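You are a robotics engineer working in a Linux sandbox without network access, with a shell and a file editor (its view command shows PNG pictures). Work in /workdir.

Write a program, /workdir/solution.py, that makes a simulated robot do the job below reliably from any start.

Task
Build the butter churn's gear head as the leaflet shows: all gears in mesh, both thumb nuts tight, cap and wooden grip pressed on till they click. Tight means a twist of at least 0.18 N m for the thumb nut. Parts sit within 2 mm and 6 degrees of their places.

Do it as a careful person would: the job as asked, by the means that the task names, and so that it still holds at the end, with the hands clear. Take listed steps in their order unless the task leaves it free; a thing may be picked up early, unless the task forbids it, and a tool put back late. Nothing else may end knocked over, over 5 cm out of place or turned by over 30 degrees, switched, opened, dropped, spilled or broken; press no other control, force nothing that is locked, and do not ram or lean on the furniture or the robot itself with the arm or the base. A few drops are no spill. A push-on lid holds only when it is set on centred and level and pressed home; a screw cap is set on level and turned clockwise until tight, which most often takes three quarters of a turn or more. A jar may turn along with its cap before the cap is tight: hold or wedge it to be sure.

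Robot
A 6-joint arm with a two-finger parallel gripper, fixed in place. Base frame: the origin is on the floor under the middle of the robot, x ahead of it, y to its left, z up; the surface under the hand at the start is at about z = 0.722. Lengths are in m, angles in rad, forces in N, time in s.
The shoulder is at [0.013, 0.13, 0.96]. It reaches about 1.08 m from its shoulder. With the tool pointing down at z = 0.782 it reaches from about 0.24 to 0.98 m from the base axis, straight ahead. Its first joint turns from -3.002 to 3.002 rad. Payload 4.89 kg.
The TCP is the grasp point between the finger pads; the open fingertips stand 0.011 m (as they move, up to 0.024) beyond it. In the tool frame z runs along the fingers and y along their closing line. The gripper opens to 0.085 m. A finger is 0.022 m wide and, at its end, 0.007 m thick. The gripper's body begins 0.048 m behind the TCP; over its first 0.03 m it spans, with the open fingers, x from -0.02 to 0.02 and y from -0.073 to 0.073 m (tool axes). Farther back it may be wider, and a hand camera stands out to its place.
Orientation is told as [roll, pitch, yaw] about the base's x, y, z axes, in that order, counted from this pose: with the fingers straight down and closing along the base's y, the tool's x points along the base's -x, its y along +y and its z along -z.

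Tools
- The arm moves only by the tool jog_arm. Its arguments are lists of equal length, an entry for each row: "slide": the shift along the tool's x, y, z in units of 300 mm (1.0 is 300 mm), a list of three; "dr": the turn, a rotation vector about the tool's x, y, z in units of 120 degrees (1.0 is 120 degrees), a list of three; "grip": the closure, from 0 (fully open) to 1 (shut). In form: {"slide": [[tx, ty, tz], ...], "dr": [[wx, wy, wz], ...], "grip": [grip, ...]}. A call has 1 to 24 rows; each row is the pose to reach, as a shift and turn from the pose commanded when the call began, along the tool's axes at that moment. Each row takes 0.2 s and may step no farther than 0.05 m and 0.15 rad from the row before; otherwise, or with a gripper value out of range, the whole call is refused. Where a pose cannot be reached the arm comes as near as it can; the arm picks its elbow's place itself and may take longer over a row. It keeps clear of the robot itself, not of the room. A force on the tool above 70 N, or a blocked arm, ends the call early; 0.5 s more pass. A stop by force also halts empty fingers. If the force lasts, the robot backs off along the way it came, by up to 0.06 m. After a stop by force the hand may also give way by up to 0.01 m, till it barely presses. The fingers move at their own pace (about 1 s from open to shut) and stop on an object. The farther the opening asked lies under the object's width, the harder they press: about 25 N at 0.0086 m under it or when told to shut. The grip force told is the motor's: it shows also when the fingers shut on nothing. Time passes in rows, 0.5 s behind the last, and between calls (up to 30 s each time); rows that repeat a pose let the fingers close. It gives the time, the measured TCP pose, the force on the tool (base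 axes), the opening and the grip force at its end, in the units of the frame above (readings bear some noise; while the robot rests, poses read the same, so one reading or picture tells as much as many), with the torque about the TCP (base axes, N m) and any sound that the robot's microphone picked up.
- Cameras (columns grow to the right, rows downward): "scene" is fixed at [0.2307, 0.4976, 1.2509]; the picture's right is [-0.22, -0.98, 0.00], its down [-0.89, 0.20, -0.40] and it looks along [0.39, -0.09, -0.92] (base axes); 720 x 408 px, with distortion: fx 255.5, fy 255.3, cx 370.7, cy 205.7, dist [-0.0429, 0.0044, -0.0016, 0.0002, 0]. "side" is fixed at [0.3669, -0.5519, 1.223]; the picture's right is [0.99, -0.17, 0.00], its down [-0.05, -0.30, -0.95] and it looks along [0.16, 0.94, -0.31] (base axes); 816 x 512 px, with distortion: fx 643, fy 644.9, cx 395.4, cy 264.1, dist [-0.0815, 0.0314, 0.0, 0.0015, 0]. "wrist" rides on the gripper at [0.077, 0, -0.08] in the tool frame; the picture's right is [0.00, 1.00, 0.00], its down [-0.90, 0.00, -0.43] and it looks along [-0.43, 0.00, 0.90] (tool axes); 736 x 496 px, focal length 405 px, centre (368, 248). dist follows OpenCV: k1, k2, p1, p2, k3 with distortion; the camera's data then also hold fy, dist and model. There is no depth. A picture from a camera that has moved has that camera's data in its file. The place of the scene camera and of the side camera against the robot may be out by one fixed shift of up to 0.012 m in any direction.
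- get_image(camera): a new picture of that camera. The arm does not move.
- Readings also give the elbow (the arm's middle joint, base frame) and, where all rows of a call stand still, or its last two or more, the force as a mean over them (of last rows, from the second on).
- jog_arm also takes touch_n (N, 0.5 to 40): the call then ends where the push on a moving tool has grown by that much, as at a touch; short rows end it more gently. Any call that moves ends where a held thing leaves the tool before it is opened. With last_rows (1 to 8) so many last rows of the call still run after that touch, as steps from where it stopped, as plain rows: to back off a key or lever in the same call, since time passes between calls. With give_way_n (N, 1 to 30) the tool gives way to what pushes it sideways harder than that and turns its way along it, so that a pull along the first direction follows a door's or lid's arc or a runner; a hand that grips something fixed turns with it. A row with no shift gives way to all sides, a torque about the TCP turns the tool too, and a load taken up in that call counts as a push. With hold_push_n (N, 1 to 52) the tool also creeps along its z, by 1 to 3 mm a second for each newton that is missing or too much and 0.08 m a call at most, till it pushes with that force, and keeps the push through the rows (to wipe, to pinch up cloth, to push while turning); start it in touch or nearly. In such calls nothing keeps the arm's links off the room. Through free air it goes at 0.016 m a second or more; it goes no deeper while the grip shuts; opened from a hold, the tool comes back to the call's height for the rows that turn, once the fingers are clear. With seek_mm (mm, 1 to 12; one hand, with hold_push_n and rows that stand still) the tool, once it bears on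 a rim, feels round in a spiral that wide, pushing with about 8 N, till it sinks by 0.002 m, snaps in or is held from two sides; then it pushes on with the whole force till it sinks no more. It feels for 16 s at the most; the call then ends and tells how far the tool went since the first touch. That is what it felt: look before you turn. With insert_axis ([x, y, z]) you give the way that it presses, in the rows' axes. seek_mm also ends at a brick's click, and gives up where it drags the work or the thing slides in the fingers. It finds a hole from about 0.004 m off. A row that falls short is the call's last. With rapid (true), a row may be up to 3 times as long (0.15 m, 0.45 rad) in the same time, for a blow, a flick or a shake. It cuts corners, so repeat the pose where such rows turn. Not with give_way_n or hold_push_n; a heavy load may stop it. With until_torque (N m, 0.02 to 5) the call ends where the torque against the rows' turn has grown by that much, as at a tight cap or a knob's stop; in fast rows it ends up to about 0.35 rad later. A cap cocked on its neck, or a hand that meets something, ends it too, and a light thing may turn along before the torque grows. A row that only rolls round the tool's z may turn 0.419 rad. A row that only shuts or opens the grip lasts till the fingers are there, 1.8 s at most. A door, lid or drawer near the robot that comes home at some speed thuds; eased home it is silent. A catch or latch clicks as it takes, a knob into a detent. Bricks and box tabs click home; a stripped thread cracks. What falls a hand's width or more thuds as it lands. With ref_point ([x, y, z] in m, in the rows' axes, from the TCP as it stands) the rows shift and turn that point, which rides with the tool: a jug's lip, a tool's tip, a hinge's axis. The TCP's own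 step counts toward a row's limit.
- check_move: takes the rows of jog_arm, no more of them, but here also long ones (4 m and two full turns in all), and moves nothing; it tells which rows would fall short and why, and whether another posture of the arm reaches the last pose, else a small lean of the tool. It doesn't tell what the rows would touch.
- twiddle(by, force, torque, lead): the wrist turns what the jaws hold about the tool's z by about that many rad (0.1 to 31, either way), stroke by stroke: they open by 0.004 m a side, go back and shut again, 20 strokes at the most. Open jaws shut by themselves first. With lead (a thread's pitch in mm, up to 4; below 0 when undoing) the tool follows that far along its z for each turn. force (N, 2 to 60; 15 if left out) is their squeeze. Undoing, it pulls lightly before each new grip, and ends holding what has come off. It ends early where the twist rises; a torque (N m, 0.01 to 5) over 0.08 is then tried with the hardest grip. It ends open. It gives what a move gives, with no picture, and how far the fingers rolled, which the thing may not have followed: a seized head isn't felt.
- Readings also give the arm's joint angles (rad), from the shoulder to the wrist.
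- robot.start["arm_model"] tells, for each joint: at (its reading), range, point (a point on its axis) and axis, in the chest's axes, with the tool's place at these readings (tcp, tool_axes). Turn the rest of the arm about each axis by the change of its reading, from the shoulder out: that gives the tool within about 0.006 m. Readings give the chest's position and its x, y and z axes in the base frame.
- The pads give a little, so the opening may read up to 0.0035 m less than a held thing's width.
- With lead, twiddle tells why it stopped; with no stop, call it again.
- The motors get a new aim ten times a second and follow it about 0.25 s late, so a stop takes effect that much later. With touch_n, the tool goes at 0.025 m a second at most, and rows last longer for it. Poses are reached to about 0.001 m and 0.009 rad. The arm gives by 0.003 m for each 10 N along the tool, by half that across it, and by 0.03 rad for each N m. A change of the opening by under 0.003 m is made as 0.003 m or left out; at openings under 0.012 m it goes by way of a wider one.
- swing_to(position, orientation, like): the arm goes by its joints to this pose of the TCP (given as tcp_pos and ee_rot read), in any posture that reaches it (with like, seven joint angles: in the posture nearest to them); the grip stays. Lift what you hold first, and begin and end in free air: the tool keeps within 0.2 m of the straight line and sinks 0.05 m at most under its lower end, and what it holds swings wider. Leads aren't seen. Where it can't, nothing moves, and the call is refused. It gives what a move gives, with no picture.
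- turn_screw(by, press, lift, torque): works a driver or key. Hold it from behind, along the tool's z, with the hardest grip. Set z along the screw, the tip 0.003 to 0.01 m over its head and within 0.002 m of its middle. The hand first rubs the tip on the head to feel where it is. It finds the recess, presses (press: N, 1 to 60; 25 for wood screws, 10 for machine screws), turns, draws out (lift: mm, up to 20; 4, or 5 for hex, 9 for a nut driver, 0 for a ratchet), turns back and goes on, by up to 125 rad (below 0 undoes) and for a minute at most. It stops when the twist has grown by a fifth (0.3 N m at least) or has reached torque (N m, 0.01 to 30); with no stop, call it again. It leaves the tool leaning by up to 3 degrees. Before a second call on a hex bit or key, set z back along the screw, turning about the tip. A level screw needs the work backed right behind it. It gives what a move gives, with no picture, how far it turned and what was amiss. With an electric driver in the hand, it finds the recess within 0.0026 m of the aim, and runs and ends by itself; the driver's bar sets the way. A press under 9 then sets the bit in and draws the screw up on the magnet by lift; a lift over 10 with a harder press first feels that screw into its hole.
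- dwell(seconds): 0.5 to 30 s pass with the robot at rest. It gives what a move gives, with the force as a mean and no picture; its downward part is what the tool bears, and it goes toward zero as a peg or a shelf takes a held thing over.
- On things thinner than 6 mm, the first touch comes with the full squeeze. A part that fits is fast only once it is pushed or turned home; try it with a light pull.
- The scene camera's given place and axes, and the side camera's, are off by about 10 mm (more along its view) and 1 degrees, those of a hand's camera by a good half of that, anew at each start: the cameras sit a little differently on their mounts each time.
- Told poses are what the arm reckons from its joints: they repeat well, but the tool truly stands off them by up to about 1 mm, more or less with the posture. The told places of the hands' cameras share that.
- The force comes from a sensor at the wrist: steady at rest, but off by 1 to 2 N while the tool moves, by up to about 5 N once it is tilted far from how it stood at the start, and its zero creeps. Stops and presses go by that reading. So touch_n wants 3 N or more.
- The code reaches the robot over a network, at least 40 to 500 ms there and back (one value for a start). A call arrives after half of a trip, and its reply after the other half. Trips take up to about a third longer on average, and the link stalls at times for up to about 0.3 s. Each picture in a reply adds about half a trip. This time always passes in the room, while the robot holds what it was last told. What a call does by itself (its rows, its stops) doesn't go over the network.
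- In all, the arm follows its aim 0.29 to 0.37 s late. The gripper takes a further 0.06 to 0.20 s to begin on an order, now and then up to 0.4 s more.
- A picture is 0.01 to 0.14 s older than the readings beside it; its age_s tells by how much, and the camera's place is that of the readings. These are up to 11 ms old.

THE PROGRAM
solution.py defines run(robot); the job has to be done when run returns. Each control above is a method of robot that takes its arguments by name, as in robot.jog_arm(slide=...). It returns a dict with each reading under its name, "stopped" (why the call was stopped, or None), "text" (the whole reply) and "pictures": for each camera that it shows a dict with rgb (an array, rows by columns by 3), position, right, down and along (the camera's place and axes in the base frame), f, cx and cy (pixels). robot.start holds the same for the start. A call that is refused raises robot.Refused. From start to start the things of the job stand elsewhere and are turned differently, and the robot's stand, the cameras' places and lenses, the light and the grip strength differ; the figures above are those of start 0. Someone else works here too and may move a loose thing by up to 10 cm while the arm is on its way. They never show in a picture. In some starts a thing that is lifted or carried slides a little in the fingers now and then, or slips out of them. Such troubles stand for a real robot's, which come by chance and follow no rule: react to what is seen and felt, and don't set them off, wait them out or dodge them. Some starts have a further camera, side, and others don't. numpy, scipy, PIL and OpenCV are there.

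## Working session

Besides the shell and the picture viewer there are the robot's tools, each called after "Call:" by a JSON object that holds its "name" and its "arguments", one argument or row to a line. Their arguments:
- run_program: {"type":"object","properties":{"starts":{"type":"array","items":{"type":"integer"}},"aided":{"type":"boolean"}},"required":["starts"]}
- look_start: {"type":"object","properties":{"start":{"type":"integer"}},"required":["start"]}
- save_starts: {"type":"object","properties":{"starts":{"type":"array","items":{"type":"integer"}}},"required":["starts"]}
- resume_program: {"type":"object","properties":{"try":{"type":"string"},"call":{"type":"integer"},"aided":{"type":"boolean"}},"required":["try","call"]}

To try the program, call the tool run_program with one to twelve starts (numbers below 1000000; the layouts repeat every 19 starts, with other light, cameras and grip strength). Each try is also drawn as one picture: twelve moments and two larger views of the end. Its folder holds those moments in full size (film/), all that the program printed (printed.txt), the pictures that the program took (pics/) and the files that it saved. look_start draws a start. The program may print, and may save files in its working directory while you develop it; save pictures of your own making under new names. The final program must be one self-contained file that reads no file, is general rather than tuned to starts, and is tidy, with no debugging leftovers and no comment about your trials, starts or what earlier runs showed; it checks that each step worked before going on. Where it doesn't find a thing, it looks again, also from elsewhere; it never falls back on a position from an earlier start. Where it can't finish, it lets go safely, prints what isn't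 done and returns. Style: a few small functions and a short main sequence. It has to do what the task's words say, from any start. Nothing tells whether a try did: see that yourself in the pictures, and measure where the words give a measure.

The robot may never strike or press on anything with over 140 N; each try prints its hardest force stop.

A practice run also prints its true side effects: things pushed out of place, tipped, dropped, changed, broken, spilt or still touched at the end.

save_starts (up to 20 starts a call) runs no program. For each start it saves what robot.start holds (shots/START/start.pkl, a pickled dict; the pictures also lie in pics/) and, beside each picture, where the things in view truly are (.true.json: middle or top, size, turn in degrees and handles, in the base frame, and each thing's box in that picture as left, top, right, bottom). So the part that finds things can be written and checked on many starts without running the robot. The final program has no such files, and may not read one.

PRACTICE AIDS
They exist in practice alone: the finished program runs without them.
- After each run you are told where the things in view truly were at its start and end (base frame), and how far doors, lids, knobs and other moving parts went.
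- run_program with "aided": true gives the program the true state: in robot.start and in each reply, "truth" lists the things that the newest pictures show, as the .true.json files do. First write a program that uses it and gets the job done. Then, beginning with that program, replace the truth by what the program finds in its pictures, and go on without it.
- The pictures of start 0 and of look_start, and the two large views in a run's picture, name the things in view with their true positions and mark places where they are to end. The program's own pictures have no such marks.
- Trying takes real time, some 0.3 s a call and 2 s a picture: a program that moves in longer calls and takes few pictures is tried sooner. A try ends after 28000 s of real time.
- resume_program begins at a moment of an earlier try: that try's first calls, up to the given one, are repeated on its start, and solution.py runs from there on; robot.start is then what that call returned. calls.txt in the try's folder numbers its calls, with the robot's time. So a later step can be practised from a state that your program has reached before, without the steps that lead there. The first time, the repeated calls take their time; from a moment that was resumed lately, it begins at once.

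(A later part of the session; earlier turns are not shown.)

```bash
cd /workdir && cat src/c_vision.py src/e_bench.py
```

```text
# ---------------------------------------------------------------- pictures

class Camera:
    """The hand camera: its lens and its pose in the tool's frame."""

    def __init__(self, picture, tool):
        left, _, right = np.linalg.svd(np.c_[picture["right"], picture["down"], picture["along"]])
        self.pose = self.told = inv(tool) @ frame(1000 * np.array(picture["position"]), left @ right)
        self.focal, self.centre = picture["f"], np.array([picture["cx"], picture["cy"]])

    def pixels(self, points):
        return points[..., :2] / np.maximum(points[..., 2:], 1) * self.focal + self.centre


class View:
    """A picture from the hand camera, prepared for finding edges."""

    def __init__(self, rgb, camera, tool, opening):
        self.rgb, self.camera, self.tool, self.opening = rgb, camera, tool, opening
        r, g, b = np.moveaxis(rgb.astype(np.float32), 2, 0)
        self.tones = cv2.GaussianBlur(np.dstack([(r + g + b) / 3, 0.8 * (r - g), 0.4 * (r + g) - 0.8 * b]), (0, 0), 0.7)
        gx, gy = (cv2.Sobel(self.tones, -1, k, 1 - k, scale=1 / 8) for k in (1, 0))
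        xx, yy, xy = (gx * gx).sum(2), (gy * gy).sum(2), (gx * gy).sum(2)
        weight = 1 / (xx + yy + (0.03 * (self.tones[..., 0] + 30)) ** 2)
        self.grain = cv2.GaussianBlur(np.dstack([(xx - yy) * weight, 2 * xy * weight]), (0, 0), 0.6)
        self.energy = (xx + yy) * weight
        self.covered = np.pad(np.zeros(np.subtract(r.shape, 6), np.uint8), 3, constant_values=1)
        for corners in hand_shape(round(opening)).corners.reshape(-1, 8, 3)[:9]:
            self.covered |= self.mask(apply(tool, corners))
        self.ignored, self.grey = self.covered, np.full(3, 128.0)

    @property
    def pose(self):
        return self.tool @ self.camera.pose

    def mask(self, corners):
        """The pixels that a convex body takes up."""
        seen, mask = apply(inv(self.pose), corners), np.zeros(self.rgb.shape[:2], np.uint8)
        if (seen[:, 2] > 20).any():
            hull = cv2.convexHull(self.camera.pixels(seen[seen[:, 2] > 20]).round().astype(np.int32))
            cv2.polylines(cv2.fillConvexPoly(mask, hull, 1), [hull], True, 1, 3)
        return mask

    def ignore(self, thing):
        """Keeps the thing's pixels out of searches for other things."""
        self.ignored = self.ignored | self.mask(apply(thing.pose_at(self.tool), thing.kind.shape.skin))
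        return self

    def project(self, points):
        return self.camera.pixels(apply(inv(self.pose), points))

    def shows(self, pixels):
        return self.sample(self.covered, pixels.reshape(1, -1, 2))[0] == 0

    @cached_property
    def colours(self):
        """Logarithms of lightness, of red over green and of green over blue, all zero for the view's grey."""
        logs = np.log((self.rgb + 4.0) / (self.grey + 4))
        return (logs @ np.array([[1 / 3, 1, 0], [1 / 3, -1, 1], [1 / 3, 0, -1]])).astype(np.float32)

    def warmth(self):
        """High on wood, near zero on grey and low on the blue case."""
        return self.colours[..., 1:].sum(2)

    def busyness(self):
        """High where edges of all directions meet, as on teeth and holes."""
        blurred = cv2.GaussianBlur(np.dstack([self.energy, self.grain]), (0, 0), 6)
        return blurred[..., 0] - np.hypot(blurred[..., 1], blurred[..., 2])

    def sample(self, image, pixels):
        return cv2.remap(image, pixels.astype(np.float32), None, cv2.INTER_LINEAR, borderMode=cv2.BORDER_REPLICATE)

    def edges(self, thing, others=()):
        """The thing's edge points that this view shows, with their pixels and normals."""
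        pose, shape = thing.pose_at(self.tool), thing.kind.shape
        to_camera = inv(self.pose) @ pose
        eye = inv(to_camera)[:3, 3]
        points, tangents = shape.outline(eye)
        seen = apply(to_camera, points)
        pixels = self.camera.pixels(seen)
        way = self.camera.pixels(seen + 0.05 * tangents @ to_camera[:3, :3].T) - pixels
        keep = np.linalg.norm(way, axis=1) * seen[:, 2] > 0.0125 * self.camera.focal
        keep = np.flatnonzero(keep & (self.shows(pixels) | (thing.kind.name == "pads")))
        keep = keep[~shape.hides(points[keep], eye)]
        for other in others:
            to_other = inv(other.pose_at(self.tool)) @ pose
            keep = keep[~other.kind.shape.hides(apply(to_other, points[keep]), apply(to_other, eye), 0.5)]
        return points[keep], pixels[keep], unit(way[keep, ::-1] * (-1, 1))

    def nearest_edge(self, pixels, normals, reach):
        """Offset along each normal of the likeliest edge in the picture, and its strength."""
        steps = span(np.ceil(reach) + 1.5, 0.5)
        line = pixels[:, None] + normals[:, None] * steps[:, None]
        tones = sum(self.sample(self.tones, line + k * normals[:, None, ::-1] * (1, -1)) for k in (-1.2, 0, 1.2)) / 3
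        slope = np.linalg.norm(tones[:, 2:] - tones[:, :-2], axis=2)
        before, here, after = slope[:, :-2], slope[:, 1:-1], slope[:, 2:]
        strength = here / (here + 0.05 * (tones[:, 2:-2, 0] + 30)) * ((here >= before) & (here > after))
        best = np.arange(len(pixels)), np.argmax(strength * np.exp(-0.5 * (steps[2:-2] / reach) ** 2), axis=1)
        fine = (before - after)[best] / ((before - 2 * here + after)[best] - 1e-6)
        return steps[2:-2][best[1]] + 0.25 * np.clip(fine, -1, 1), strength[best]

    def pulls(self, thing, reach, others):
        """For each edge point: how it moves with the thing and with the camera, its offset and strength."""
        points, pixels, normals = self.edges(thing, others)
        if not len(points):
            return np.zeros((0, 14))
        to_camera = inv(self.pose) @ thing.pose_at(self.tool)
        seen = apply(to_camera, points)
        rate = np.c_[normals, -(normals * seen[:, :2]).sum(1) / seen[:, 2]] * self.camera.focal / seen[:, 2:]
        own = rate @ to_camera[:3, :3]
        return np.column_stack([own, np.cross(points, own), -rate, -np.cross(seen, rate),
                                *self.nearest_edge(pixels, normals, reach)])


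def level_grid(centre, reach, step, height):
    axis = span(reach, step)
    return (grid(axis, axis, [height]) + (*centre[:2], 0)).reshape(len(axis), -1, 3)


def top_view(views, images, points):
    """The mean of the views' images at the given points; zero where no view shows them."""
    total = count = 0
    for view, image in zip(views, images):
        pixels = view.project(points)
        shown = view.sample(view.ignored, pixels) == 0
        total, count = total + view.sample(image, pixels).T * shown.T, count + shown.T
    return (total / np.maximum(count, 1)).T.astype(np.float32)


def rectangles(plan, points, half, yaws=span(np.pi / 2, 0.025)):
    """Yields the rectangles within which the plan is higher than round them, with that contrast, best first."""
    step = points[0, 1, 1] - points[0, 0, 1]
    cells, best, best_yaw = span(np.hypot(*half) + 5 * step, step), np.full(plan.shape, -1.0), np.zeros(plan.shape)
    for yaw in yaws:
        gap = (abs(grid(cells, cells) @ turn(Z * yaw)[:2, :2]) - half).max(1).reshape(len(cells), -1)
        inside, outside = abs(gap + 2.5 * step) <= 2.5 * step, abs(gap - 2.5 * step) < 2.5 * step
        score = cv2.filter2D(plan, -1, inside / inside.sum() - outside / outside.sum(), borderType=cv2.BORDER_CONSTANT)
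        best_yaw[score > best], best = yaw, np.maximum(best, score)
    while True:
        peak = np.unravel_index(best.argmax(), best.shape)
        yield best[peak], frame(points[peak], turn(Z * best_yaw[peak]))
        best[np.linalg.norm(points - points[peak], axis=2) < max(16, 0.3 * half[0])] = -1


def support(thing, views, shifts=np.zeros((1, 3)), others=()):
    """How well the pictures' edges back the thing's outline after each shift (in its parent's axes)."""
    total, count = np.zeros(len(shifts)), 0
    for view in views:
        points, _, normals = view.edges(thing, others)
        if not len(points):
            continue
        doubled = (normals @ (1, 1j)) ** 2
        rarity = 1 / (3.2 + 4 * (doubled * doubled.mean().conj()).real + (doubled ** 2 * (doubled ** 2).mean().conj()).real)
        doubled *= rarity / rarity.mean()    # all directions count alike, so that one long edge proves little
        to_camera, count = inv(view.camera.pose if thing.held else view.pose), count + len(points)
        for k in range(0, len(shifts), 2000):
            seen = apply(to_camera @ thing.pose, points) + (shifts[k:k + 2000] @ to_camera[:3, :3].T)[:, None]
            grain = view.sample(view.grain, view.camera.pixels(seen.astype(np.float32)))
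            total[k:k + 2000] += grain[..., 0] @ doubled.real + grain[..., 1] @ doubled.imag
    return total / max(count, 30, 0.1 * len(views) * len(thing.kind.shape.points))


def refine(things, views, doubts, reaches=(4, 3, 2, 1.5, 1.5), others=(), camera_doubt=None, priors=None):
    """Moves the things, and with camera_doubt the camera too, till their outlines lie on the pictures' edges."""
    camera, priors = views[0].camera, priors or [thing.pose for thing in things]
    stiffness = np.concatenate([*doubts, camera_doubt or [1e-6] * 6]) ** -2.0
    for reach in reaches:
        pulls = [np.vstack([view.pulls(thing, reach, others) for view in views]) for thing in things]
        table = np.vstack(pulls)
        rates = np.c_[block_diag(*(p[:, :6] for p in pulls)), table[:, 6:12]]
        drift = [between(prior, thing.pose) for prior, thing in zip(priors, things)]
        drift = np.concatenate([*drift, between(camera.told, camera.pose) * bool(camera_doubt)])
        step = np.zeros(len(drift))
        for _ in range(4):
            weight = (table[:, 13] / (1 + ((table[:, 12] - rates @ step) / (0.3 * reach)) ** 2)) ** 2
            step = np.linalg.solve(rates.T @ (rates * weight[:, None]) + np.diag(stiffness),
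                                   rates.T @ (weight * table[:, 12]) - stiffness * drift)
        for thing, part in zip(things, step.reshape(-1, 6)):
            thing.pose = nudge(thing.pose, part)
        if camera_doubt:
            camera.pose = nudge(camera.pose, step[-6:])


def slide(thing, views, shifts, turns=(np.eye(4),), others=()):
    """Moves the thing to the best backed of the given shifts and turns, and returns that support."""
    trials = [Thing(thing.kind, thing.pose @ change, thing.held) for change in turns]
    scores = np.array([support(trial, views, shifts, others) for trial in trials])
    best_turn, best_shift = np.unravel_index(scores.argmax(), scores.shape)
    thing.pose = frame(shifts[best_shift]) @ trials[best_turn].pose
    return scores.max()


# ---------------------------------------------------------------- the bench

class Bench:
    """What is known of the board, the case and the loose parts, and safe ways of moving among them."""

    def __init__(self, arm):
        self.arm, self.board, self.case, self.grey = arm, None, None, np.full(3, 128.0)
        self.parts, self.fitted = [], {}    # the fitted parts by their steps; their poses count from the case
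        self.held = None
        self.detours = cycle((0, 0.5, -0.5))
        self.detour = next(self.detours)    # turns the viewpoints, so that a second look is from elsewhere

    def rebuild(self):
        """Makes the fitted parts a part of the case's shape."""
        for (step, grip), crank in product(self.fitted.items(), self.fitted.values()):
            if step.kind is GRIP and step.fastened and crank.kind is CRANK:
                grip.pose = crank.pose @ GRIP_ON_CRANK
        self.case.kind = Kind(CASE.name, Group([Thing(CASE, np.eye(4)), *self.fitted.values()]))

    def note_seated(self, step):
        """Puts the step's part exactly on its seat, so that errors of measuring do not add up."""
        seat, part = step.seat(self), self.fitted[step]
        if step.kind is not CRANK:
            part.pose = seat @ spin(between(seat, part.pose)[5])
        self.rebuild()

    def all_parts(self):
        return self.parts + [part.moved(self.case.pose) for part in self.fitted.values()]

    def loose(self, kind):
        return [part for part in self.parts if part.kind is kind]

    def missing(self):
        """The kinds of the parts whose whereabouts are not known."""
        return list((Counter(KIT) - Counter(part.kind for part in self.all_parts())).elements())

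    @property
    def leaflet(self):
        return Thing(LEAFLET, self.board.pose @ LEAFLET_ON_BOARD)

    def floor(self, points):
        """The height of the table, the board or the case at each point, or of a fitted part under it."""
        height, fitted = np.full(points.shape[:-1], TABLE), self.all_parts()[len(self.parts):]
        for thing in self.board, self.case, *fitted:
            local = apply(inv(thing.pose), points)
            for top, over in thing.kind.shape.tops(local):
                over &= (local[..., 2] > top - 6) | (thing not in fitted)
                height = np.maximum(height, over * (points[..., 2] - local[..., 2] + top))
        return height

    def settle(self, thing):
        """Lowers or lifts the thing till it rests on the floor."""
        skin = apply(thing.pose, thing.kind.shape.skin)
        thing.pose = frame(Z * (self.floor(skin) - skin[:, 2]).max()) @ thing.pose
        return thing

    def buries(self, thing):
        """Whether the thing would lie well inside the table, the board or the case."""
        skin = apply(thing.pose, thing.kind.shape.skin)
        gaps = [body.kind.shape.distance(apply(inv(body.pose), skin)) for body in (self.board, self.case)]
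        return np.min([*gaps, skin[:, 2] - TABLE]) < -3

    def scene(self, without=None):
        """Everything that the hand must keep clear of."""
        parts = [part for part in self.all_parts() if not (without and part.kind is without.kind and part.overlaps(without))]
        return Group([self.board, self.leaflet, *([Thing(CASE, self.case.pose)] if self.case else []), *parts])

    def space(self, points, without=None):
        """How far each point is, seen from above, from anything that stands higher than the board."""
        taken = self.scene(without).skin
        return cdist(points[:, :2], taken[taken[:, 2] > self.board.pose[2, 3] + 14, :2]).min(1)

    def room(self, tools, scene):
        """The clearance of the hand as it is now, with what it holds, at each of these poses."""
        room = clearances(tools, hand_shape(round(self.arm.opening)), scene)
        for k, tool in enumerate(tools if self.held else ()):
            room[k] = min(room[k], self.held.kind.shape.distance(apply(inv(tool @ self.held.pose), scene.skin)).min())
        return room

    def travel(self, goal):
        """Goes to the goal by the lowest way that is clear, and well above anything loose."""
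        start, scene = self.arm.aim, self.scene()
        low, at_ends = max(start[2, 3], goal[2, 3]), self.room([start, goal], scene)
        if np.linalg.norm((goal - start)[:2, 3]) > 50:
            hanging = start[2, 3] - apply(start @ self.held.pose, self.held.kind.shape.skin)[:, 2].min() if self.held else 70
            low = max(low, TABLE + 78 + max(26, hanging))
        for height in np.arange(low, max(low, 1080) + 1, 25):
            stops = [start, raised(start, height), raised(goal, height), goal]
            path = np.array(sum((self.arm.path(a, b, 15) for a, b in zip(stops, stops[1:])), []))
            margins = at_ends - 1.5 + 0.15 * cdist(path[:, :2, 3], [start[:2, 3], goal[:2, 3]])
            if (self.room(path, scene) >= np.minimum(margins.min(1), 14)).all():
                return self.arm.go(*stops[1:])
        raise Trouble("there is no clear way")

    def prepare(self, view):
        """Hides the leaflet's drawings from searches and takes the board's colour as the view's grey."""
        pixels = view.ignore(self.leaflet).project(apply(self.board.pose, grid(span(460, 8), span(250, 8), [9])))[None]
        colours = view.sample(view.rgb, pixels)[view.sample(view.ignored, pixels) == 0]
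        if len(colours) > 40:
            self.grey = np.median(colours[np.ptp(colours, axis=1) < 0.35 * colours.max(1) + 1], axis=0)
        view.grey = self.grey
        return view.ignore(self.held) if self.held else view

    def look(self):
        return self.prepare(self.arm.look())

    def look_at(self, target, distance, yaw=0.0, pitch=0.0, aside=0.0):
        """Looks at the target from about that distance; at yaw zero the camera is on the robot's side."""
        heading, scene = heading_of(target) + self.detour, self.scene()
        options = grid(span(1.5, 0.3), span(0.6, 0.15), np.arange(0, 200, 40))
        for more_yaw, more_pitch, farther in sorted(options, key=lambda option: abs(option) @ (1, 2.1, 0.01)):
            tool = self.arm.viewpoint(target, heading + yaw + more_yaw, pitch + more_pitch, distance + farther) @ frame(aside * Y)
            if tool[2, 3] > TABLE + 95 and self.room([tool], scene)[0] > 18:
                self.travel(tool)
                return self.look()
        raise Trouble("there is no place to look from")


def clearances(tools, hand, scene):
    """How far the hand and the wrist stay from the scene at each pose; below zero out of reach."""
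    corners = np.array([apply(tool, hand.corners) for tool in tools])
    room = np.minimum(scene.distance(corners), corners[..., 2] - TABLE).min(1)
    for k in np.flatnonzero(room > 0):
        if not reachable(tools[k]):
            room[k] = -1
            continue
        local, joints = apply(inv(tools[k]), scene.skin), posture(tools[k])[2]
        near = local[(local[:, 2] < 50) & (abs(local[:, :2]) < 130).all(1)]
        wrist = min(joints[:, 2].min() - TABLE - 20, cdist(joints, scene.skin).min()) - 62
        room[k] = min(room[k], wrist, hand.distance(near).min(initial=25))
    return room


def overlook(arm, heading):
    arm.move(raised(arm.aim, 1130), spin(np.clip(heading, -1.8, 1.8)) @ frame((540, 0, 1130), tool_axes(0, -0.15)))
    return arm.look()


def find_grey(views):
    points = level_grid((0, 0), 1500, 6, TABLE + 5)
    plan = top_view(views, [np.clip((0.55 - view.warmth()) / 0.3, -0.5, 0.5) for view in views], points)
    return next(rectangles(plan, points, (470, 260)))


def find_board(bench):
    """Looks round from high up for the grey board on the wooden table."""
    start, views = heading_of(bench.arm.pose[:3, 3]), []
    bench.arm.set_opening(WIDE_OPEN)
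    for change in (0, -0.8, 0.8, -1.6, 1.6):
        views.append(overlook(bench.arm, start + change))
        fit, pose = find_grey(views)
        if fit > 0.15:
            views += [overlook(bench.arm, heading_of(pose[:3, 3]) + side) for side in (0.4, 0, -0.4)]
            fit, pose = find_grey(views)
        if fit > 0.42:
            bench.board = Thing(BOARD, frame(-5 * Z) @ pose @ spin(np.pi * (pose[:2, 1] @ pose[:2, 3] < 0)))
            refine([bench.board], views, [LEVEL * 8], (8, 5, 3, 2))
            return [bench.prepare(view) for view in views]
    raise Trouble("the work board is not in sight")


def find_blue(views, centre, reach, step):
    """The case's pose from its blue plate alone; its two ends are not told apart."""
    points = level_grid(centre, reach, step, TABLE + 9 + PLATE)
    plan = top_view(views, [np.clip((-0.1 - view.warmth()) / 0.2, 0, 1) for view in views], points)
    fit, pose = next(rectangles(plan, points, (125, 52)))
    if fit < 0.25:
        raise Trouble("the case is not in sight")
    return frame(-PLATE * Z) @ pose


def match_each(case, views, turns):
    """Copies of the case, each matched to one view alone, and their mean support."""
    copies = [Thing(case.kind, case.pose) for _ in views]
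    scores = [slide(copy, [view], grid(span(12, 0.75), span(12, 0.75), [0]), turns) for copy, view in zip(copies, views)]
    for copy, view in zip(copies, views):
        refine([copy], [view], [[2, 2, 2, 0.02, 0.02, 0.02]], (2, 1.5))
    return np.mean(scores), copies


def reconcile(case, copies, pads, views):
    """Moves the case and the camera so that they agree with what each single view showed."""
    camera, marks = views[0].camera, np.array([(x, 0, z) for x, top in PIN_TOPS.items() for z in (PLATE, top)])
    camera_pose, case_pose, pad_marks = camera.pose, case.pose, pads.kind.shape.points[::8]

    def pixels(poses, pad_pose):
        return np.vstack([views[0].project(apply(views[0].tool @ pad_pose, pad_marks)),
                          *(view.project(apply(pose, marks)) for pose, view in zip(poses, views))])

    def misfit(step):
        camera.pose, case.pose = nudge(camera_pose, step[:6]), nudge(case_pose, step[6:])
        return np.r_[(pixels([case.pose] * len(views), np.eye(4)) - seen).ravel(), 30 * step[3:6]]

    seen = pixels([copy.pose for copy in copies], pads.pose)
    misfit(least_squares(misfit, np.zeros(12), loss="soft_l1", x_scale=[1, 1, 1, 0.01, 0.01, 0.01] * 2).x)
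    pads.pose = np.eye(4)


def calibrate(case, views):
    """Finds the camera's true place on the hand, and the case, from the finger pads and the case's pins."""
    camera, pads = views[0].camera, Thing(Kind("pads", pad_shape(views[0].opening)), np.eye(4), True)
    sight = unit(11 * X + 5 * Z - camera.pose[:3, 3])
    slide(pads, views[::2], grid(span(14, 0.6), span(14, 0.6), span(24, 3)) @ [Y, np.cross(Y, sight), sight])
    refine([pads], views, [[3] * 3 + [1e-4] * 3])
    camera.pose, pads.pose = inv(pads.pose) @ camera.pose, np.eye(4)
    plate, turns = find_blue(views, case.middle, 180, 2), [spin(yaw) for yaw in span(0.03, 0.015)]
    ends = [match_each(Thing(CASE, plate @ spin(end)), views, turns) for end in (0, np.pi)]
    copies = max(ends, key=lambda end: end[0])[1]
    case.pose = copies[0].pose
    reconcile(case, copies, pads, views)
    refine([case, pads], views, [[5, 5, 5, 0.02, 0.02, 0.03], [0.4] * 3 + [0.002] * 3], (3, 2, 2, 1.5, 1.5),
           camera_doubt=[6, 6, 6, 0.01, 0.01, 0.01])
    return np.median([support(case, [view]) for view in views])


def find_case(bench, views):
    """Finds the case and walks round it, till the camera is calibrated on it."""
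    stations = np.array([(-2.0, 0.2, 240, 30), (-1.1, -0.25, 300, -30), (-0.2, 0.25, 220, 0),
                         (0.7, -0.3, 300, 40), (1.6, 0.1, 250, -40), (2.3, 0.25, 330, 0)])
    for _ in range(3):
        with suppress(Trouble):
            bench.case = Thing(CASE, find_blue(views, bench.board.middle, 600, 4))
            bench.arm.set_opening(60)
            close = [bench.look_at(apply(bench.case.pose, np.array([x, 0, 45])), distance, yaw, pitch)
                     for yaw, pitch, distance, x in stations]
            if calibrate(bench.case, close) > 0.4:
                return
        bench.arm.camera.pose, bench.detour = bench.arm.camera.told, next(bench.detours)
        views = [bench.prepare(overlook(bench.arm, heading_of(bench.board.middle) + side)) for side in (0.3, -0.3)]
    raise Trouble("the case and its pins cannot be made out")


def search_case(case, guesses, views, others):
    """Of the case as it is and the best matches near the guessed poses, the one that the views back best."""
    trials = [Thing(case.kind, pose) for pose in guesses]
    for trial in trials:
        slide(trial, views, grid(span(12, 1), span(12, 1), span(2, 2)), [spin(yaw) for yaw in span(0.06, 0.015)], others)
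        refine([trial], views, [[2, 2, 2, 0.01, 0.01, 0.02]], (2, 1.5, 1.5), others)
    return max([case, *trials], key=lambda trial: support(trial, views, others=others)[0] + 0.03 * (trial is case))


def refind_case(bench):
    """Looks from high up for the case, which may have been moved."""
    others = [bench.held] if bench.held else []
    views = two_views(bench, bench.case.middle, 400, aside=170 * len(others))
    plate = find_blue(views, bench.case.middle, 260, 2)
    plate = plate @ spin(np.pi * (plate[:3, 0] @ bench.case.pose[:3, 0] < 0))
    bench.case = search_case(bench.case, [bench.case.pose, plate], views, others)


def measure_case(bench, views, others):
    """Follows the case, which creeps as it is worked on. Returns False if too little of it is in sight."""
    seen = Thing(bench.case.kind, bench.case.pose)
    if sum(len(view.edges(seen, others)[0]) for view in views) < max(110, 0.06 * len(seen.kind.shape.points)):
        return False
    refine([seen], views, [[1, 1, 0.5, 0.003, 0.003, 0.005]], (3, 2, 1.5, 1.5), others)
    if support(seen, views, others=others) < 0.4:
        seen = search_case(seen, [bench.case.pose], views, others)
    if support(seen, views, others=others) < 0.22:
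        raise Trouble("the case is not where it was")
    bench.case = seen
    return True


def survey(bench):
    """Pictures of the whole front of the board, where the parts lie."""
    bench.arm.set_opening(WIDE_OPEN)
    spots = [(x, -255, 9) for x in span(450, 150)] + [(-x, -50, 9) for x in span(400, 200)]
    views = [bench.look_at(spot, 310, 0, -0.1) for spot in apply(bench.board.pose, np.array(spots) - 120 * bench.detour * Y)]
    slide(bench.board, views, grid(span(16, 1), span(16, 1), [0]), [spin(angle) for angle in span(0.02, 0.005)])
    refine([bench.board], views, [LEVEL * 2], (2, 1.5))
    return views


def two_views(bench, point, distance=200, pitch=-0.2, aside=0.0):
    """Pictures of the point from the left and from the right."""
    side = np.sign(wrap(lean_and_yaw(bench.arm.aim)[1] - heading_of(point))) or 1
    return [bench.look_at(point, distance, 0.8 * way, pitch, aside * way) for way in (side, -side)]
```

```bash
cd /workdir && cat src/f_parts.py
```

```text
# ---------------------------------------------------------------- finding the parts

def likeness(colours, kind):
    """How well colours suit the kind, from 0 to 1."""
    saturation = np.linalg.norm(kind.colour[1:])
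    spread = np.array([0.75 if kind is PILLAR else 0.4, 0.07, 0.07]) + saturation * np.array([0.16, 0.2, 0.24])
    misfit = (((colours - kind.colour) / spread) ** 2).sum(-1)
    if kind in (NUT, DOUBLE):
        misfit = np.minimum(misfit, (((colours - GLINT_OF_BRASS) / (0.5, 0.07, 0.15)) ** 2).sum(-1) + 0.5)
    return np.exp(-0.5 * misfit).astype(np.float32)


def has_colour(part, views):
    skin = 0.7 * apply(part.pose, part.kind.shape.skin) + 0.3 * part.middle
    colours = [np.median(view.sample(view.colours, view.project(skin)[None])[0], axis=0) for view in views]
    return likeness(np.array(colours), part.kind).max() > 0.1


def unexplained(part, views):
    """How much of an edge the views show within the part's outline where it has none, such as a bore."""
    energies = []
    for view in views:
        inside = cv2.erode(view.mask(apply(part.pose, part.kind.shape.skin)), np.ones((7, 7))) > view.covered
        gaps = cdist(np.argwhere(inside)[:, ::-1], view.edges(part)[1]).min(1, initial=9)
        energies += list(view.energy[inside][gaps > 3] ** 3)
    return sum(energies) / max(len(energies), 1)


def sure_support(kind):
    """The support at which such a part is surely there."""
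    return 0.36 if kind.teeth else 0.62


def attitudes(kind, level):
    """The ways that a part may stand, or else lean, lie or stand on its head."""
    if kind.ways == 2:
        yaws = span(0.12 if kind is CRANK else 0.04, 0.03)
        rolls = (0,) if level else (-np.pi / 2, -0.4, 0.4, np.pi / 2, np.pi)
        return [spin(end + yaw) @ spin(roll, X) for end, yaw, roll in grid((0, np.pi), yaws, rolls)]
    if level:
        return phases(kind)
    if kind.teeth:
        tilts = {0.15: 8, 0.3: 14, 0.45: 18, 0.6: 22, 0.8: 24, 1.57: 32, 2.1: 32, 2.3: 32, 2.8: 14, np.pi: 5}
    else:
        tilts = {0.3: 8, 0.6: 10, 0.9: 12, 1.25: 16, 1.55: 20} | ({} if kind in TUBES else {1.9: 16, 2.4: 10, np.pi: 1})
    return [spin(yaw) @ spin(tilt, Y) @ phase for tilt, directions in tilts.items() for yaw in circle(directions)
            for phase in (map(spin, circle(2) / kind.teeth) if kind.teeth else [np.eye(4)])]


def phases(kind):
    """Turns about the bore that show the teeth in every position."""
    return [spin(yaw) for yaw in (circle(28) / 4 if kind is DRIVE else circle(4) / kind.teeth if kind.teeth else [0])]


def polish(bench, part, views):
    """Fits the part's pose in full, and stands it level if it nearly is. Returns the support."""
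    turning = 0.2 if part.kind.ways or part.kind.teeth else 1e-4
    slide(part, views, grid(span(2, 1), span(2, 1), span(2, 2)), phases(part.kind))
    refine([part], views, [[3, 3, 3, 0.2, 0.2, turning]], (3, 2, 2, 1.5))
    if part.tilt > 0.05 and (part.kind.teeth or part.kind in (GRIP, PILLAR)):
        pivot = part.kind.middle * (not part.kind.teeth)
        leans = [frame(pivot, turn(lean)) @ frame(-pivot) for lean in grid(span(0.12, 0.04), span(0.12, 0.04), [0])]
        slide(part, views, grid(*[span(0.7 if part.kind.teeth else 1.4, 0.7)] * 3), leans)
        slide(part, views, np.zeros((1, 3)), phases(part.kind))
        refine([part], views, [[3, 3, 3, 0.2, 0.2, turning]], (3, 2, 2, 1.5))
    level = bench.settle(Thing(part.kind, part.pose @ frame(axes=turn(swing(Z, part.pose[2, :3])))))
    if part.tilt < 0.15 and abs(level.pose[2, 3] - part.pose[2, 3]) < 4:
        refine([level], views, [[3, 3, 1, 0.005, 0.005, turning]], (2, 1.5))
        if support(level, views) > 0.94 * support(part, views):
            part.pose = level.pose
    return support(part, views)[0] * (not bench.buries(part))


def likely_fits(bench, kind, spot, views, level):
    """The best backed poses of such a part near the spot, each with its support."""
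    reach = max(9, kind.size.max() / (8 if kind.ways == 2 else 3) * (kind.teeth == 0))
    flat = np.ptp(bench.floor(spot[:3, 3] + grid(span(24, 8), span(24, 8), [0]))) == 0
    shifts = grid(span(reach, 1.5), span(9 if kind.ways == 2 else reach, 1.5), [0] if flat else [-8, -4, 0]) @ spot[:3, :3].T
    trials = [bench.settle(Thing(kind, spot @ way @ frame(-kind.middle))) for way in attitudes(kind, level)]
    scores = [slide(trial, views, shifts) for trial in trials]
    best = [trials[k] for k in np.argsort(scores)[::-1][:2 if level else 10 if kind is CAP else 4]]
    if kind.teeth and not level:    # a wheel looks the same from both sides
        best += [Thing(kind, trial.pose @ frame(8 * Z) @ spin(np.pi, X)) for trial in best[:2]]
    return [(polish(bench, trial, views), trial) for trial in best]


def views_of(point, views, count=3):
    """The nearest views that show the point and its surroundings."""
    patch = point + grid((-12, 0, 12), (-12, 0, 12), [0])
    showing = [view for view in views if view.shows(view.project(patch)).mean() > 0.7]
    return sorted(showing, key=lambda view: np.linalg.norm(view.pose[:3, 3] - point))[:count]


def spots(bench, kind, views, points, busy):
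    """Places whose look and size suit the kind, best first."""
    beyond_board = (abs(apply(inv(bench.board.pose), points)[..., :2]) - (470, 260)).max(2)
    if kind is BRIDGE:
        plan = np.minimum(top_view(views, [view.energy * (view.warmth() < 0.4) for view in views], points + 4 * Z), 0.45)
        return rectangles(-plan * (busy > 0) * (abs(beyond_board) > 16), points, (114, 14))
    plan = likeness(top_view(views, [view.colours for view in views], points), kind) * (busy > 0)
    plan += 0.5 * top_view(views, [likeness(view.colours, kind) for view in views], points)
    if kind is CRANK:
        return rectangles(plan * (busy > 0), points, (55, 10.5))
    if kind is GRIP:
        plan = cv2.GaussianBlur(plan, (0, 0), 3) * busy + 0.2 * plan * (busy > 0) * (beyond_board < -8)
        return rectangles(plan, points, (15, 15), [0])
    return rectangles(plan * (busy + 0.15 * (busy > 0) * (kind is not PINION)), points, np.full(2, 0.42 * kind.size[0]), [0])


def identify(bench, kind, spot, views, thorough=False):
    """The part of that kind at the spot and how sure that is, 1 being quite sure; 0 if none is there."""
    sure, fits = sure_support(kind), likely_fits(bench, kind, spot, views, True)
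    score, part = max(fits, key=lambda fit: fit[0])
    if thorough or score < sure or kind is GRIP or kind.ways != 2 and np.ptp(bench.floor(apply(part.pose, kind.shape.skin))) > 0:
        fits += likely_fits(bench, kind, spot, views, False)
        score, part = max(fits, key=lambda fit: fit[0] - 0.02 * fit[1].tilt - (0 if kind.teeth else unexplained(fit[1], views)))
    likely = score > 0.72 * sure and has_colour(part, views) and not any(map(part.overlaps, bench.all_parts()))
    return likely * score / sure, part


def search(bench, kind, count, views, points, busy):
    """Up to that many parts of the kind that the views show."""
    found = []
    for _, (contrast, spot) in zip(range(count + 4 + 18 // len(bench.missing())), spots(bench, kind, views, points, busy)):
        near = views_of(spot[:3, 3], views)
        if sum(score > 1 for score, _ in found) >= count or contrast < 0.005:
            break
        score, part = identify(bench, kind, spot, near) if len(near) > 1 else (0, None)
        if score:
            same = [fit for fit in found if part.overlaps(fit[1])]
            found = [fit for fit in found if fit not in same] + [max([(score, part), *same], key=lambda fit: fit[0])]
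    return [part for _, part in sorted(found, key=lambda fit: -fit[0])[:count]]


def scan(bench, views, centre, reach, on_top=False):
    """Adds the missing parts that the views show within reach of the centre, beside the known ones or on top of them."""
    points = level_grid(centre, reach, 2, TABLE + 200 * on_top)
    points[..., 2] = np.maximum(TABLE + 20, bench.floor(points) + 9)
    on_table = (abs(apply(inv(bench.board.pose), points)[..., :2] + (0, 150)) < (545, 295)).all(2)
    busy = top_view(views, [view.busyness() for view in views], points) * on_table
    for kind, count in Counter(bench.missing()).items():
        for view, thing in product(views, bench.parts if on_top else bench.all_parts()):
            view.ignore(thing)
        bench.parts += search(bench, kind, count, views, points, busy)


def recheck(bench, views):
    """Measures the known parts that the views show anew, and forgets those that are gone."""
    for part in list(bench.parts):
        near = views_of(part.middle, views)
        if len(near) > 1:
            seen = Thing(part.kind, part.pose)
            if polish(bench, seen, near) > 0.8 * sure_support(part.kind) and has_colour(seen, near):
                part.pose = seen.pose
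            else:
                bench.parts.remove(part)


def locate(bench, kind):
    """A loose part of the kind, with close pictures that show it where it lies now."""
    for _ in range(4):
        if not bench.loose(kind):
            views = survey(bench)
            recheck(bench, views)
            scan(bench, views, apply(bench.board.pose, -110 * Y), 600)
        if not bench.loose(kind):
            scan(bench, two_views(bench, bench.case.middle, 280), bench.case.middle, 140, on_top=True)
        if bench.loose(kind):
            part = min(bench.loose(kind), key=lambda part: np.linalg.norm(part.middle - bench.case.middle))
            bench.arm.set_opening(WIDE_OPEN)
            views = two_views(bench, part.middle)
            bench.parts.remove(part)
            recheck(bench, views)
            spot = frame(part.middle, turn(Z * heading_of(part.pose[:3, 0]) * (kind.ways == 2)))
            score, seen = identify(bench, kind, spot, views, thorough=True)
            if score:
                bench.parts.append(seen)
            if bench.missing():
                scan(bench, views, part.middle, 160)
            if score:
                return seen, views
        bench.detour = next(bench.detours)
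    raise Trouble(f"the {kind.name} is nowhere to be seen")
```

```bash
cd /workdir && ls dev; echo ----; cat dev/rp.py; echo ----; cat dev/n1.py; echo ----; cat dev/resume.py; echo ----; cat dev/log.py; echo ---; cat dev/hooks.py; echo ---; cat dev/pv.py; echo; cat dev/ed.py
```

```text
b1.py
b2.py
b3.py
b4.py
b5.py
b6.py
ba.py
base.py
boards.pkl
c1.py
c10.py
c2.py
c3.py
c4.py
c5.py
c6.py
c7.py
c8.py
c9.py
cal.pkl
data.py
dv.py
e1.py
e2.py
e3.py
e4.py
e5.py
ed.py
fix006.npy
fix006b.npy
fix007.npy
fix007b.npy
g1.py
g2.py
g3.py
g4.py
g5.py
g6.py
geo.py
h1.py
h2.py
h3.py
hooks.py
k1.py
k2.py
k3.py
k4.py
k5.py
k6.py
k7.py
k8.py
k9.py
lg
lib.py
loc.py
loc_035_start120.pkl
loc_035_start126.pkl
loc_035_start127.pkl
loc_035_start129.pkl
loc_035_start131.pkl
loc_035_start174.pkl
loc_036_start133.pkl
loc_036_start134.pkl
loc_036_start135.pkl
loc_036_start138.pkl
loc_036_start140.pkl
loc_036_start141.pkl
loc_extract.py
log.py
m0.py
m1.py
m1b.py
m2.py
m3.py
m4.py
m5.py
m6.py
mock.py
mv.py
n1.py
n2.py
n3.py
p1.py
paths.pkl
pv.py
resume.py
rp.py
sh.py
sh2.py
sheet.py
show.py
slips.py
sv.py
t1.py
t10.py
t11.py
t12.py
t2.py
t3.py
t4.py
t5.py
t6.py
t7.py
t8.py
t9.py
tr.py
vis.py
x_awkward.py
x_crank.py
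x_drops.py
x_gripviews.py
x_paths.py
----
"""views from an unaided run's own pictures"""
from lib import *
import json,re
CAM=frame((77,0,-80),np.c_[[0,1,0],[-.9,0,-.43],[-.43,0,.9]])
class Replay:
    def __init__(s,run):
        s.run=run; s.ids=sorted(int(re.findall(r'(\d+)_wrist',f)[0]) for f in glob.glob(f'/workdir/runs/{run}/pics/*_wrist.png'))
        told=shots_told(); p=s.pic(s.ids[0]); s.cam=Camera.__new__(Camera); s.cam.pose=s.cam.told=told; s.cam.focal,s.cam.centre=p['f'],np.array([p['cx'],p['cy']])
    def pic(s,i): return json.load(open(f'/workdir/runs/{s.run}/pics/{i:03d}_wrist.json'))
    def tool(s,i):
        p=s.pic(i); l,_,r=np.linalg.svd(np.c_[p['right'],p['down'],p['along']]); return frame(1000*np.array(p['position']),l@r)@inv(s.cam.told)
    def view(s,i,opening=85.3): return View(cv2.imread(f'/workdir/runs/{s.run}/pics/{i:03d}_wrist.png')[...,::-1].copy(),s.cam,s.tool(i),opening)
    def bench(s):
        arm=Arm.__new__(Arm); arm.camera=s.cam; arm.opening=85; b=Bench(arm)
        n=next(k for k,i in enumerate(s.ids) if k>0 and abs(s.tool(i)[2,3]-1130)>8); V=[s.view(i) for i in s.ids[1:n]]
        fit,pose=find_grey(V); b.board=Thing(BOARD,frame(-5*Z)@pose@spin(np.pi*(pose[:2,1]@pose[:2,3]<0))); refine([b.board],V,[LEVEL*8],(8,5,3,2)); V=[b.prepare(v) for v in V]
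        b.case=Thing(CASE,find_blue(V,b.board.middle,600,4)); print('cal',calibrate(b.case,[b.prepare(s.view(i,60)) for i in s.ids[n:n+6]]),between(s.cam.told,s.cam.pose)*[1,1,1,57,57,57]); return b
def shots_told(): return pickle.load(open(sorted(glob.glob('/workdir/runs/039*/state_*.pkl'))[0],'rb'))['told']
def fit_up_to(b,kind):
    for st,_ in leaflet_steps():
        if st.kind is kind: b.rebuild(); return st
        b.fitted[st]=Thing(st.kind,st.seat(b))
----
from rp import *
R=Replay('041_start1017'); b=R.bench(); st=fit_up_to(b,BRIDGE); D=np.array([1,1,1,57.3,57.3,57.3]); ims=[]
V=[b.prepare(R.view(i)) for i in (395,397)] if 395 in R.ids else None
print([i for i in R.ids if 380<i<460])
for ids in ((426,428),(452,454)):
    V=[b.prepare(R.view(i)) for i in ids]; others=[Thing(BRIDGE,b.case.pose@st.seat(b))]; c0=b.case.pose
    measure_case(b,V,others); follow_train(b,V,others); print('case',between(c0,b.case.pose)*D)
    p=match_on_pin(b,st,V,[b.case]); print(between(b.case.pose@st.seat(b),p.pose)*D,support(p,V,others=[b.case]))
    ims+=[draw(v,[p],k=2,others=[b.case])[::-1,::-1][250:900,100:1350] for v in V]
sheet([cv2.resize(i,None,fx=.75,fy=.75,interpolation=cv2.INTER_AREA) for i in ims],2,'pics/t.png')
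----

# ======== resume harness
def resumed(robot,run,call):
    st=_pk.load(open(f'/workdir/runs/{run}/state_{call}.pkl','rb'))
    if 'gripper_width' not in robot.start or 'tcp_pos' not in robot.start:
        r=robot.jog_arm(slide=[[0,0,0]],dr=[[0,0,0]],grip=[st['closure']]); r['pictures']=robot.start['pictures']; robot.start=r
    arm=Arm(robot); arm.camera.pose,arm.camera.told,arm.closure=st['cam'],st['told'],st['closure']
    bench=Bench(arm); bench.board,bench.case,bench.grey=Thing(BOARD,st['board']),Thing(CASE,st['case']),st['grey']
    bench.parts=[Thing(KINDS[n],p) for n,p in st['parts']]; steps=leaflet_steps()
    for (n,p),x in zip(st['fitted'],st['xs']):
        s=next(s for s,_ in steps if s.kind.name==n and abs(s.x-x)<.1); bench.fitted[s]=Thing(s.kind,p); s.fastened=bool(s.rest)
    bench.rebuild(); STATE['n']=call
    k=next((k for k,(s,_) in enumerate(steps) if s not in bench.fitted),len(steps))
    return bench,steps[max(k-(steps[k-1][0].kind is CRANK),0):]
def brief(bench,step):
    if step not in bench.fitted: return 'NONE'
    T=[t for t in STATE['truth'] or [] if t['name']==step.kind.name]
    return '%s true %s'%(np.round(between(step.seat(bench),bench.fitted[step].pose)[2:]*_deg[2:],1),T and (round(T[0]['centre'][2]*1000),T[0]['tilt'],T[0]['yaw']))
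----

# ======== dev log
def log(*a):
    with open('log.txt','a') as f: f.write('%6.1f '%STATE.get('t',0)+' '.join(str(x) for x in a).replace('np.float64','')+'\n')
def _tr(kind,c):
    m=[t for t in STATE.get('truth') or [] if t['name']==kind.name]
    if not m: return ''
    t=min(m,key=lambda t:np.linalg.norm(1000*np.array(t['centre'])-c)); return 'ERR %s truetilt %d yaw %d'%(np.round(c-1000*np.array(t['centre']),1),t['tilt'],t['yaw'])
def _desc(th,tool=None):
    p=th.pose_at(tool); c=apply(p,th.kind.middle); return '%s %s tilt %.1f yaw %.0f %s'%(th.kind.name,np.round(c,1),np.degrees(angle_between(p[:3,2],Z)),np.degrees(heading_of(p[:3,0])),_tr(th.kind,c))
def _call(): return STATE['n']+STATE.get('calls',0)
_read=Arm.read
def _read2(self,r):
    _read(self,r); STATE['t']=r['time']; STATE['n']=STATE.get('n',-1)+1
    if r.get('stopped') or r.get('heard'): log('   STOP call',_call(),(r['stopped'] or '')[:100],'HEARD '+r['heard'] if r.get('heard') else '','p',self.pose[:3,3],'F',np.array(r['ft_force']),'w %.1f'%self.opening)
Arm.read=_read2
def _wrap(name,after,before=None):
    f=globals()[name]
    def g(*a,**k):
        st=before(*a,**k) if before else None
        try: r=f(*a,**k)
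        except Trouble as e:
            if not getattr(e,'seen',0): log('TROUBLE in',name,e,'call',_call(),'shot',len(SHOTS)); e.seen=1
            raise
        after(st,r,*a,**k); return r
    g.__name__=name; globals()[name]=g
_deg=np.array([1,1,1,57.3,57.3,57.3])
def _store(bench,step,action=None):
    _pk.dump(dict(board=bench.board.pose,case=bench.case.pose,cam=bench.arm.camera.pose,told=bench.arm.camera.told,parts=[(p.kind.name,p.pose) for p in bench.parts],fitted=[(p.kind.name,p.pose) for p in bench.fitted.values()],xs=[s.x for s in bench.fitted],aim=bench.arm.aim,closure=bench.arm.closure,grey=bench.grey),open('state_%d.pkl'%_call(),'wb'))
    log('=====',step.kind.name,step.x,'call',_call(),'shot',len(SHOTS),'cpu %.0f'%_time.process_time())
_wrap('install',lambda *a:save_shots(),_store)
_wrap('find_case',lambda st,r,b,v:log('case',_desc(b.case),between(b.arm.camera.told,b.arm.camera.pose)*_deg))
_wrap('survey',lambda st,r,b,*a:log('survey shot',len(SHOTS)))
_wrap('scan',lambda st,r,b,*a,**k:log('scan missing',k or '',[k.name for k in st] if len(st)<15 else 'all','->',[k.name for k in b.missing()]) if len(st)<15 or b.missing() else None,lambda b,*a,**k:b.missing())
_wrap('locate',lambda st,r,b,k:log('located',_desc(r[0]),'s %.2f'%support(*r)[0],'shot',len(SHOTS)))
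_wrap('plan',lambda st,r,b,part,*a:log('plan way',part.way,r and [round(np.degrees(angle_between(t[:3,2],-Z))) for t in r],r and 'tip %s'%apply(inv(part.pose)@r[0],Z*finger_length(part.kind.width))))
_wrap('reach_for',lambda st,r,b,part,*a:log('reached',between(st,part.pose)*_deg,_desc(part)),lambda b,part,*a:part.pose)
_wrap('take',lambda st,r,b,*a:log('took w %.1f'%b.arm.opening,'F',np.array(b.arm.reply['ft_force'])))
def _hold(st,r,b,v):
    sups=STATE['sups'][-3:]; log(' hold'+(' SLID' if np.argmax(np.array(sups)-(0,.07,.22)) else ''),between(st,b.held.pose)*_deg,'s %.2f/%.2f/%.2f'%tuple(sups),_desc(b.held,v.tool),'shot',len(SHOTS))
_wrap('measure_hold',_hold,lambda b,v:b.held.pose)
_wrap('measure_case',lambda st,r,b,*a:log(' case',between(st,b.case.pose)*_deg,'s %.2f'%STATE['sups'][-1] if r else 'HIDDEN',_tr(CASE,apply(b.case.pose,CASE.middle))),lambda b,*a:b.case.pose)
_wrap('refind_case',lambda st,r,b,*a:log('REFIND case',between(st,b.case.pose)*_deg,'s',np.array(STATE['sups'][-3:]),_tr(CASE,apply(b.case.pose,CASE.middle)),'shot',len(SHOTS)),lambda b,*a:b.case.pose)
_wrap('let_go',lambda *a:None,lambda b,w:log('let go F',np.array(b.arm.reply['ft_force']),'p',b.arm.pose[:3,3]))
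_wrap('inspect',lambda st,r,b,step:log('inspect',*((between(step.seat(b),b.fitted[step].pose)*_deg,_desc(b.fitted[step].moved(b.case.pose))) if step in b.fitted else ('NONE',)),'s %.2f'%STATE['sups'][-1],'shot',len(SHOTS)))
_wrap('remedy',lambda st,r,b,step,*a:r and log('remedy',r.__name__,'call',_call()))
for _n in ('set_down','true_up'): _wrap(_n,lambda *a:None,lambda *a,_n=_n:log(_n.upper()))
for _n in ('thread_on','tighten','press','fit','recover'): _wrap(_n,lambda *a:None)
_support=support
def support(*a,**k):
    r=_support(*a,**k); STATE['sups']=STATE.get('sups',[])[-5:]+[r[0]]; return r
_run=run
def run(robot):
    t0=_time.time()
    try: _run(robot)
    finally: save_shots(); log('end real %.0f cpu %.0f'%(_time.time()-t0,_time.process_time()))
---


# ======== dev hooks
import pickle as _pk, time as _time
np.set_printoptions(precision=2,suppress=True,linewidth=200)
SHOTS=[]; STATE={}
_look=Arm.look
def _look2(self):
    reply=self.robot.get_image(camera="wrist"); STATE['truth']=reply.get('truth'); STATE['calls']=STATE.get('calls',0)+1
    v=View(reply["pictures"]["wrist"]["rgb"], self.camera, self.pose, self.opening)
    SHOTS.append(dict(rgb=cv2.imencode('.png',v.rgb)[1],tool=v.tool,opening=v.opening,cam=self.camera.pose.copy(),told=self.camera.told,truth=reply.get('truth'),t=self.reply['time'],tag=STATE.get('tag')))
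    return v
Arm.look=_look2
def save_shots(): _pk.dump(SHOTS,open('shots.pkl','wb'))
def tell(arm,label):
    r=arm.reply; print('%6.1f'%r['time'],label,'p',arm.pose[:3,3],'F',arm.force,'M',np.array(r['moment']),'w %.1f'%arm.opening,'g',r['grasp_force'],'|',(r['stopped'] or '')[:60],{k:v for k,v in r.items() if k not in ('stopped','text','time','tcp_pos','ee_rot','ft_force','moment','gripper_width','grasp_force','joint angles','elbow',"joints allow a turn about the tool's z of",'pictures','truth','chest position','chest axes') and not k.startswith('stopped in')} or '')
KINDS={k.name:k for k in (CASE,BUSH,COLLAR,PILLAR,PINION,DOUBLE,DRIVE,BRIDGE,NUT,CRANK,CAP,GRIP)}
def true_things(start):
    import glob,json
    th={}
    for f in glob.glob(f'/workdir/shots/{start%19}/pics/*.true.json'):
        for t in json.load(open(f))['things']: th[(t['name'],tuple(t['centre']))]=t
    return [from_truth(th[k]) for k in sorted(th)]
def from_truth(t):
    k=KINDS[t['name']]; R=turn(Z*np.radians(t['yaw']))
    if t['tilt']>3: R=(R@turn(-Y*np.radians(t['tilt'])) if t['tilt']>60 else turn(unit(np.array([1.,-1,0]))*np.radians(t['tilt']))@R)
    mid=(k.shape.skin.min(0)+k.shape.skin.max(0))/2
    return Thing(k,frame(1000*np.array(t['centre'])-R@mid,R))
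---
"""pv.py RUN scale first_call count  -> pics/t.png from the run's own pictures"""
import sys,glob,cv2,re
from sheet import *
run,k,first,n=sys.argv[1],float(sys.argv[2]),int(sys.argv[3]),int(sys.argv[4])
fs=sorted((int(re.findall(r'(\d+)_wrist',f)[0]),f) for f in glob.glob(f'/workdir/runs/{run}/pics/*_wrist.png'))
fs=[x for x in fs if x[0]>=first][:n]
sheet([cv2.resize(gam(cv2.imread(f)[...,::-1],.8),None,fx=k,fy=k,interpolation=cv2.INTER_AREA)[::-1,::-1] for _,f in fs],min(n,int(2.1/k)),'/workdir/pics/t.png',[c for c,_ in fs])

import re
def sub(f,a,b):
    s=open(f).read(); assert s.count(a)==1,(f,a,s.count(a)); open(f,'w').write(s.replace(a,b))
def subfun(f,name,new):
    s=open(f).read(); m=re.search(r'^def %s\(.*?\n(?=\n\n\S|\n*\Z)'%name,s,re.S|re.M); assert m,name
    open(f,'w').write(s[:m.start()]+new.strip('\n')+'\n'+s[m.end():])
```

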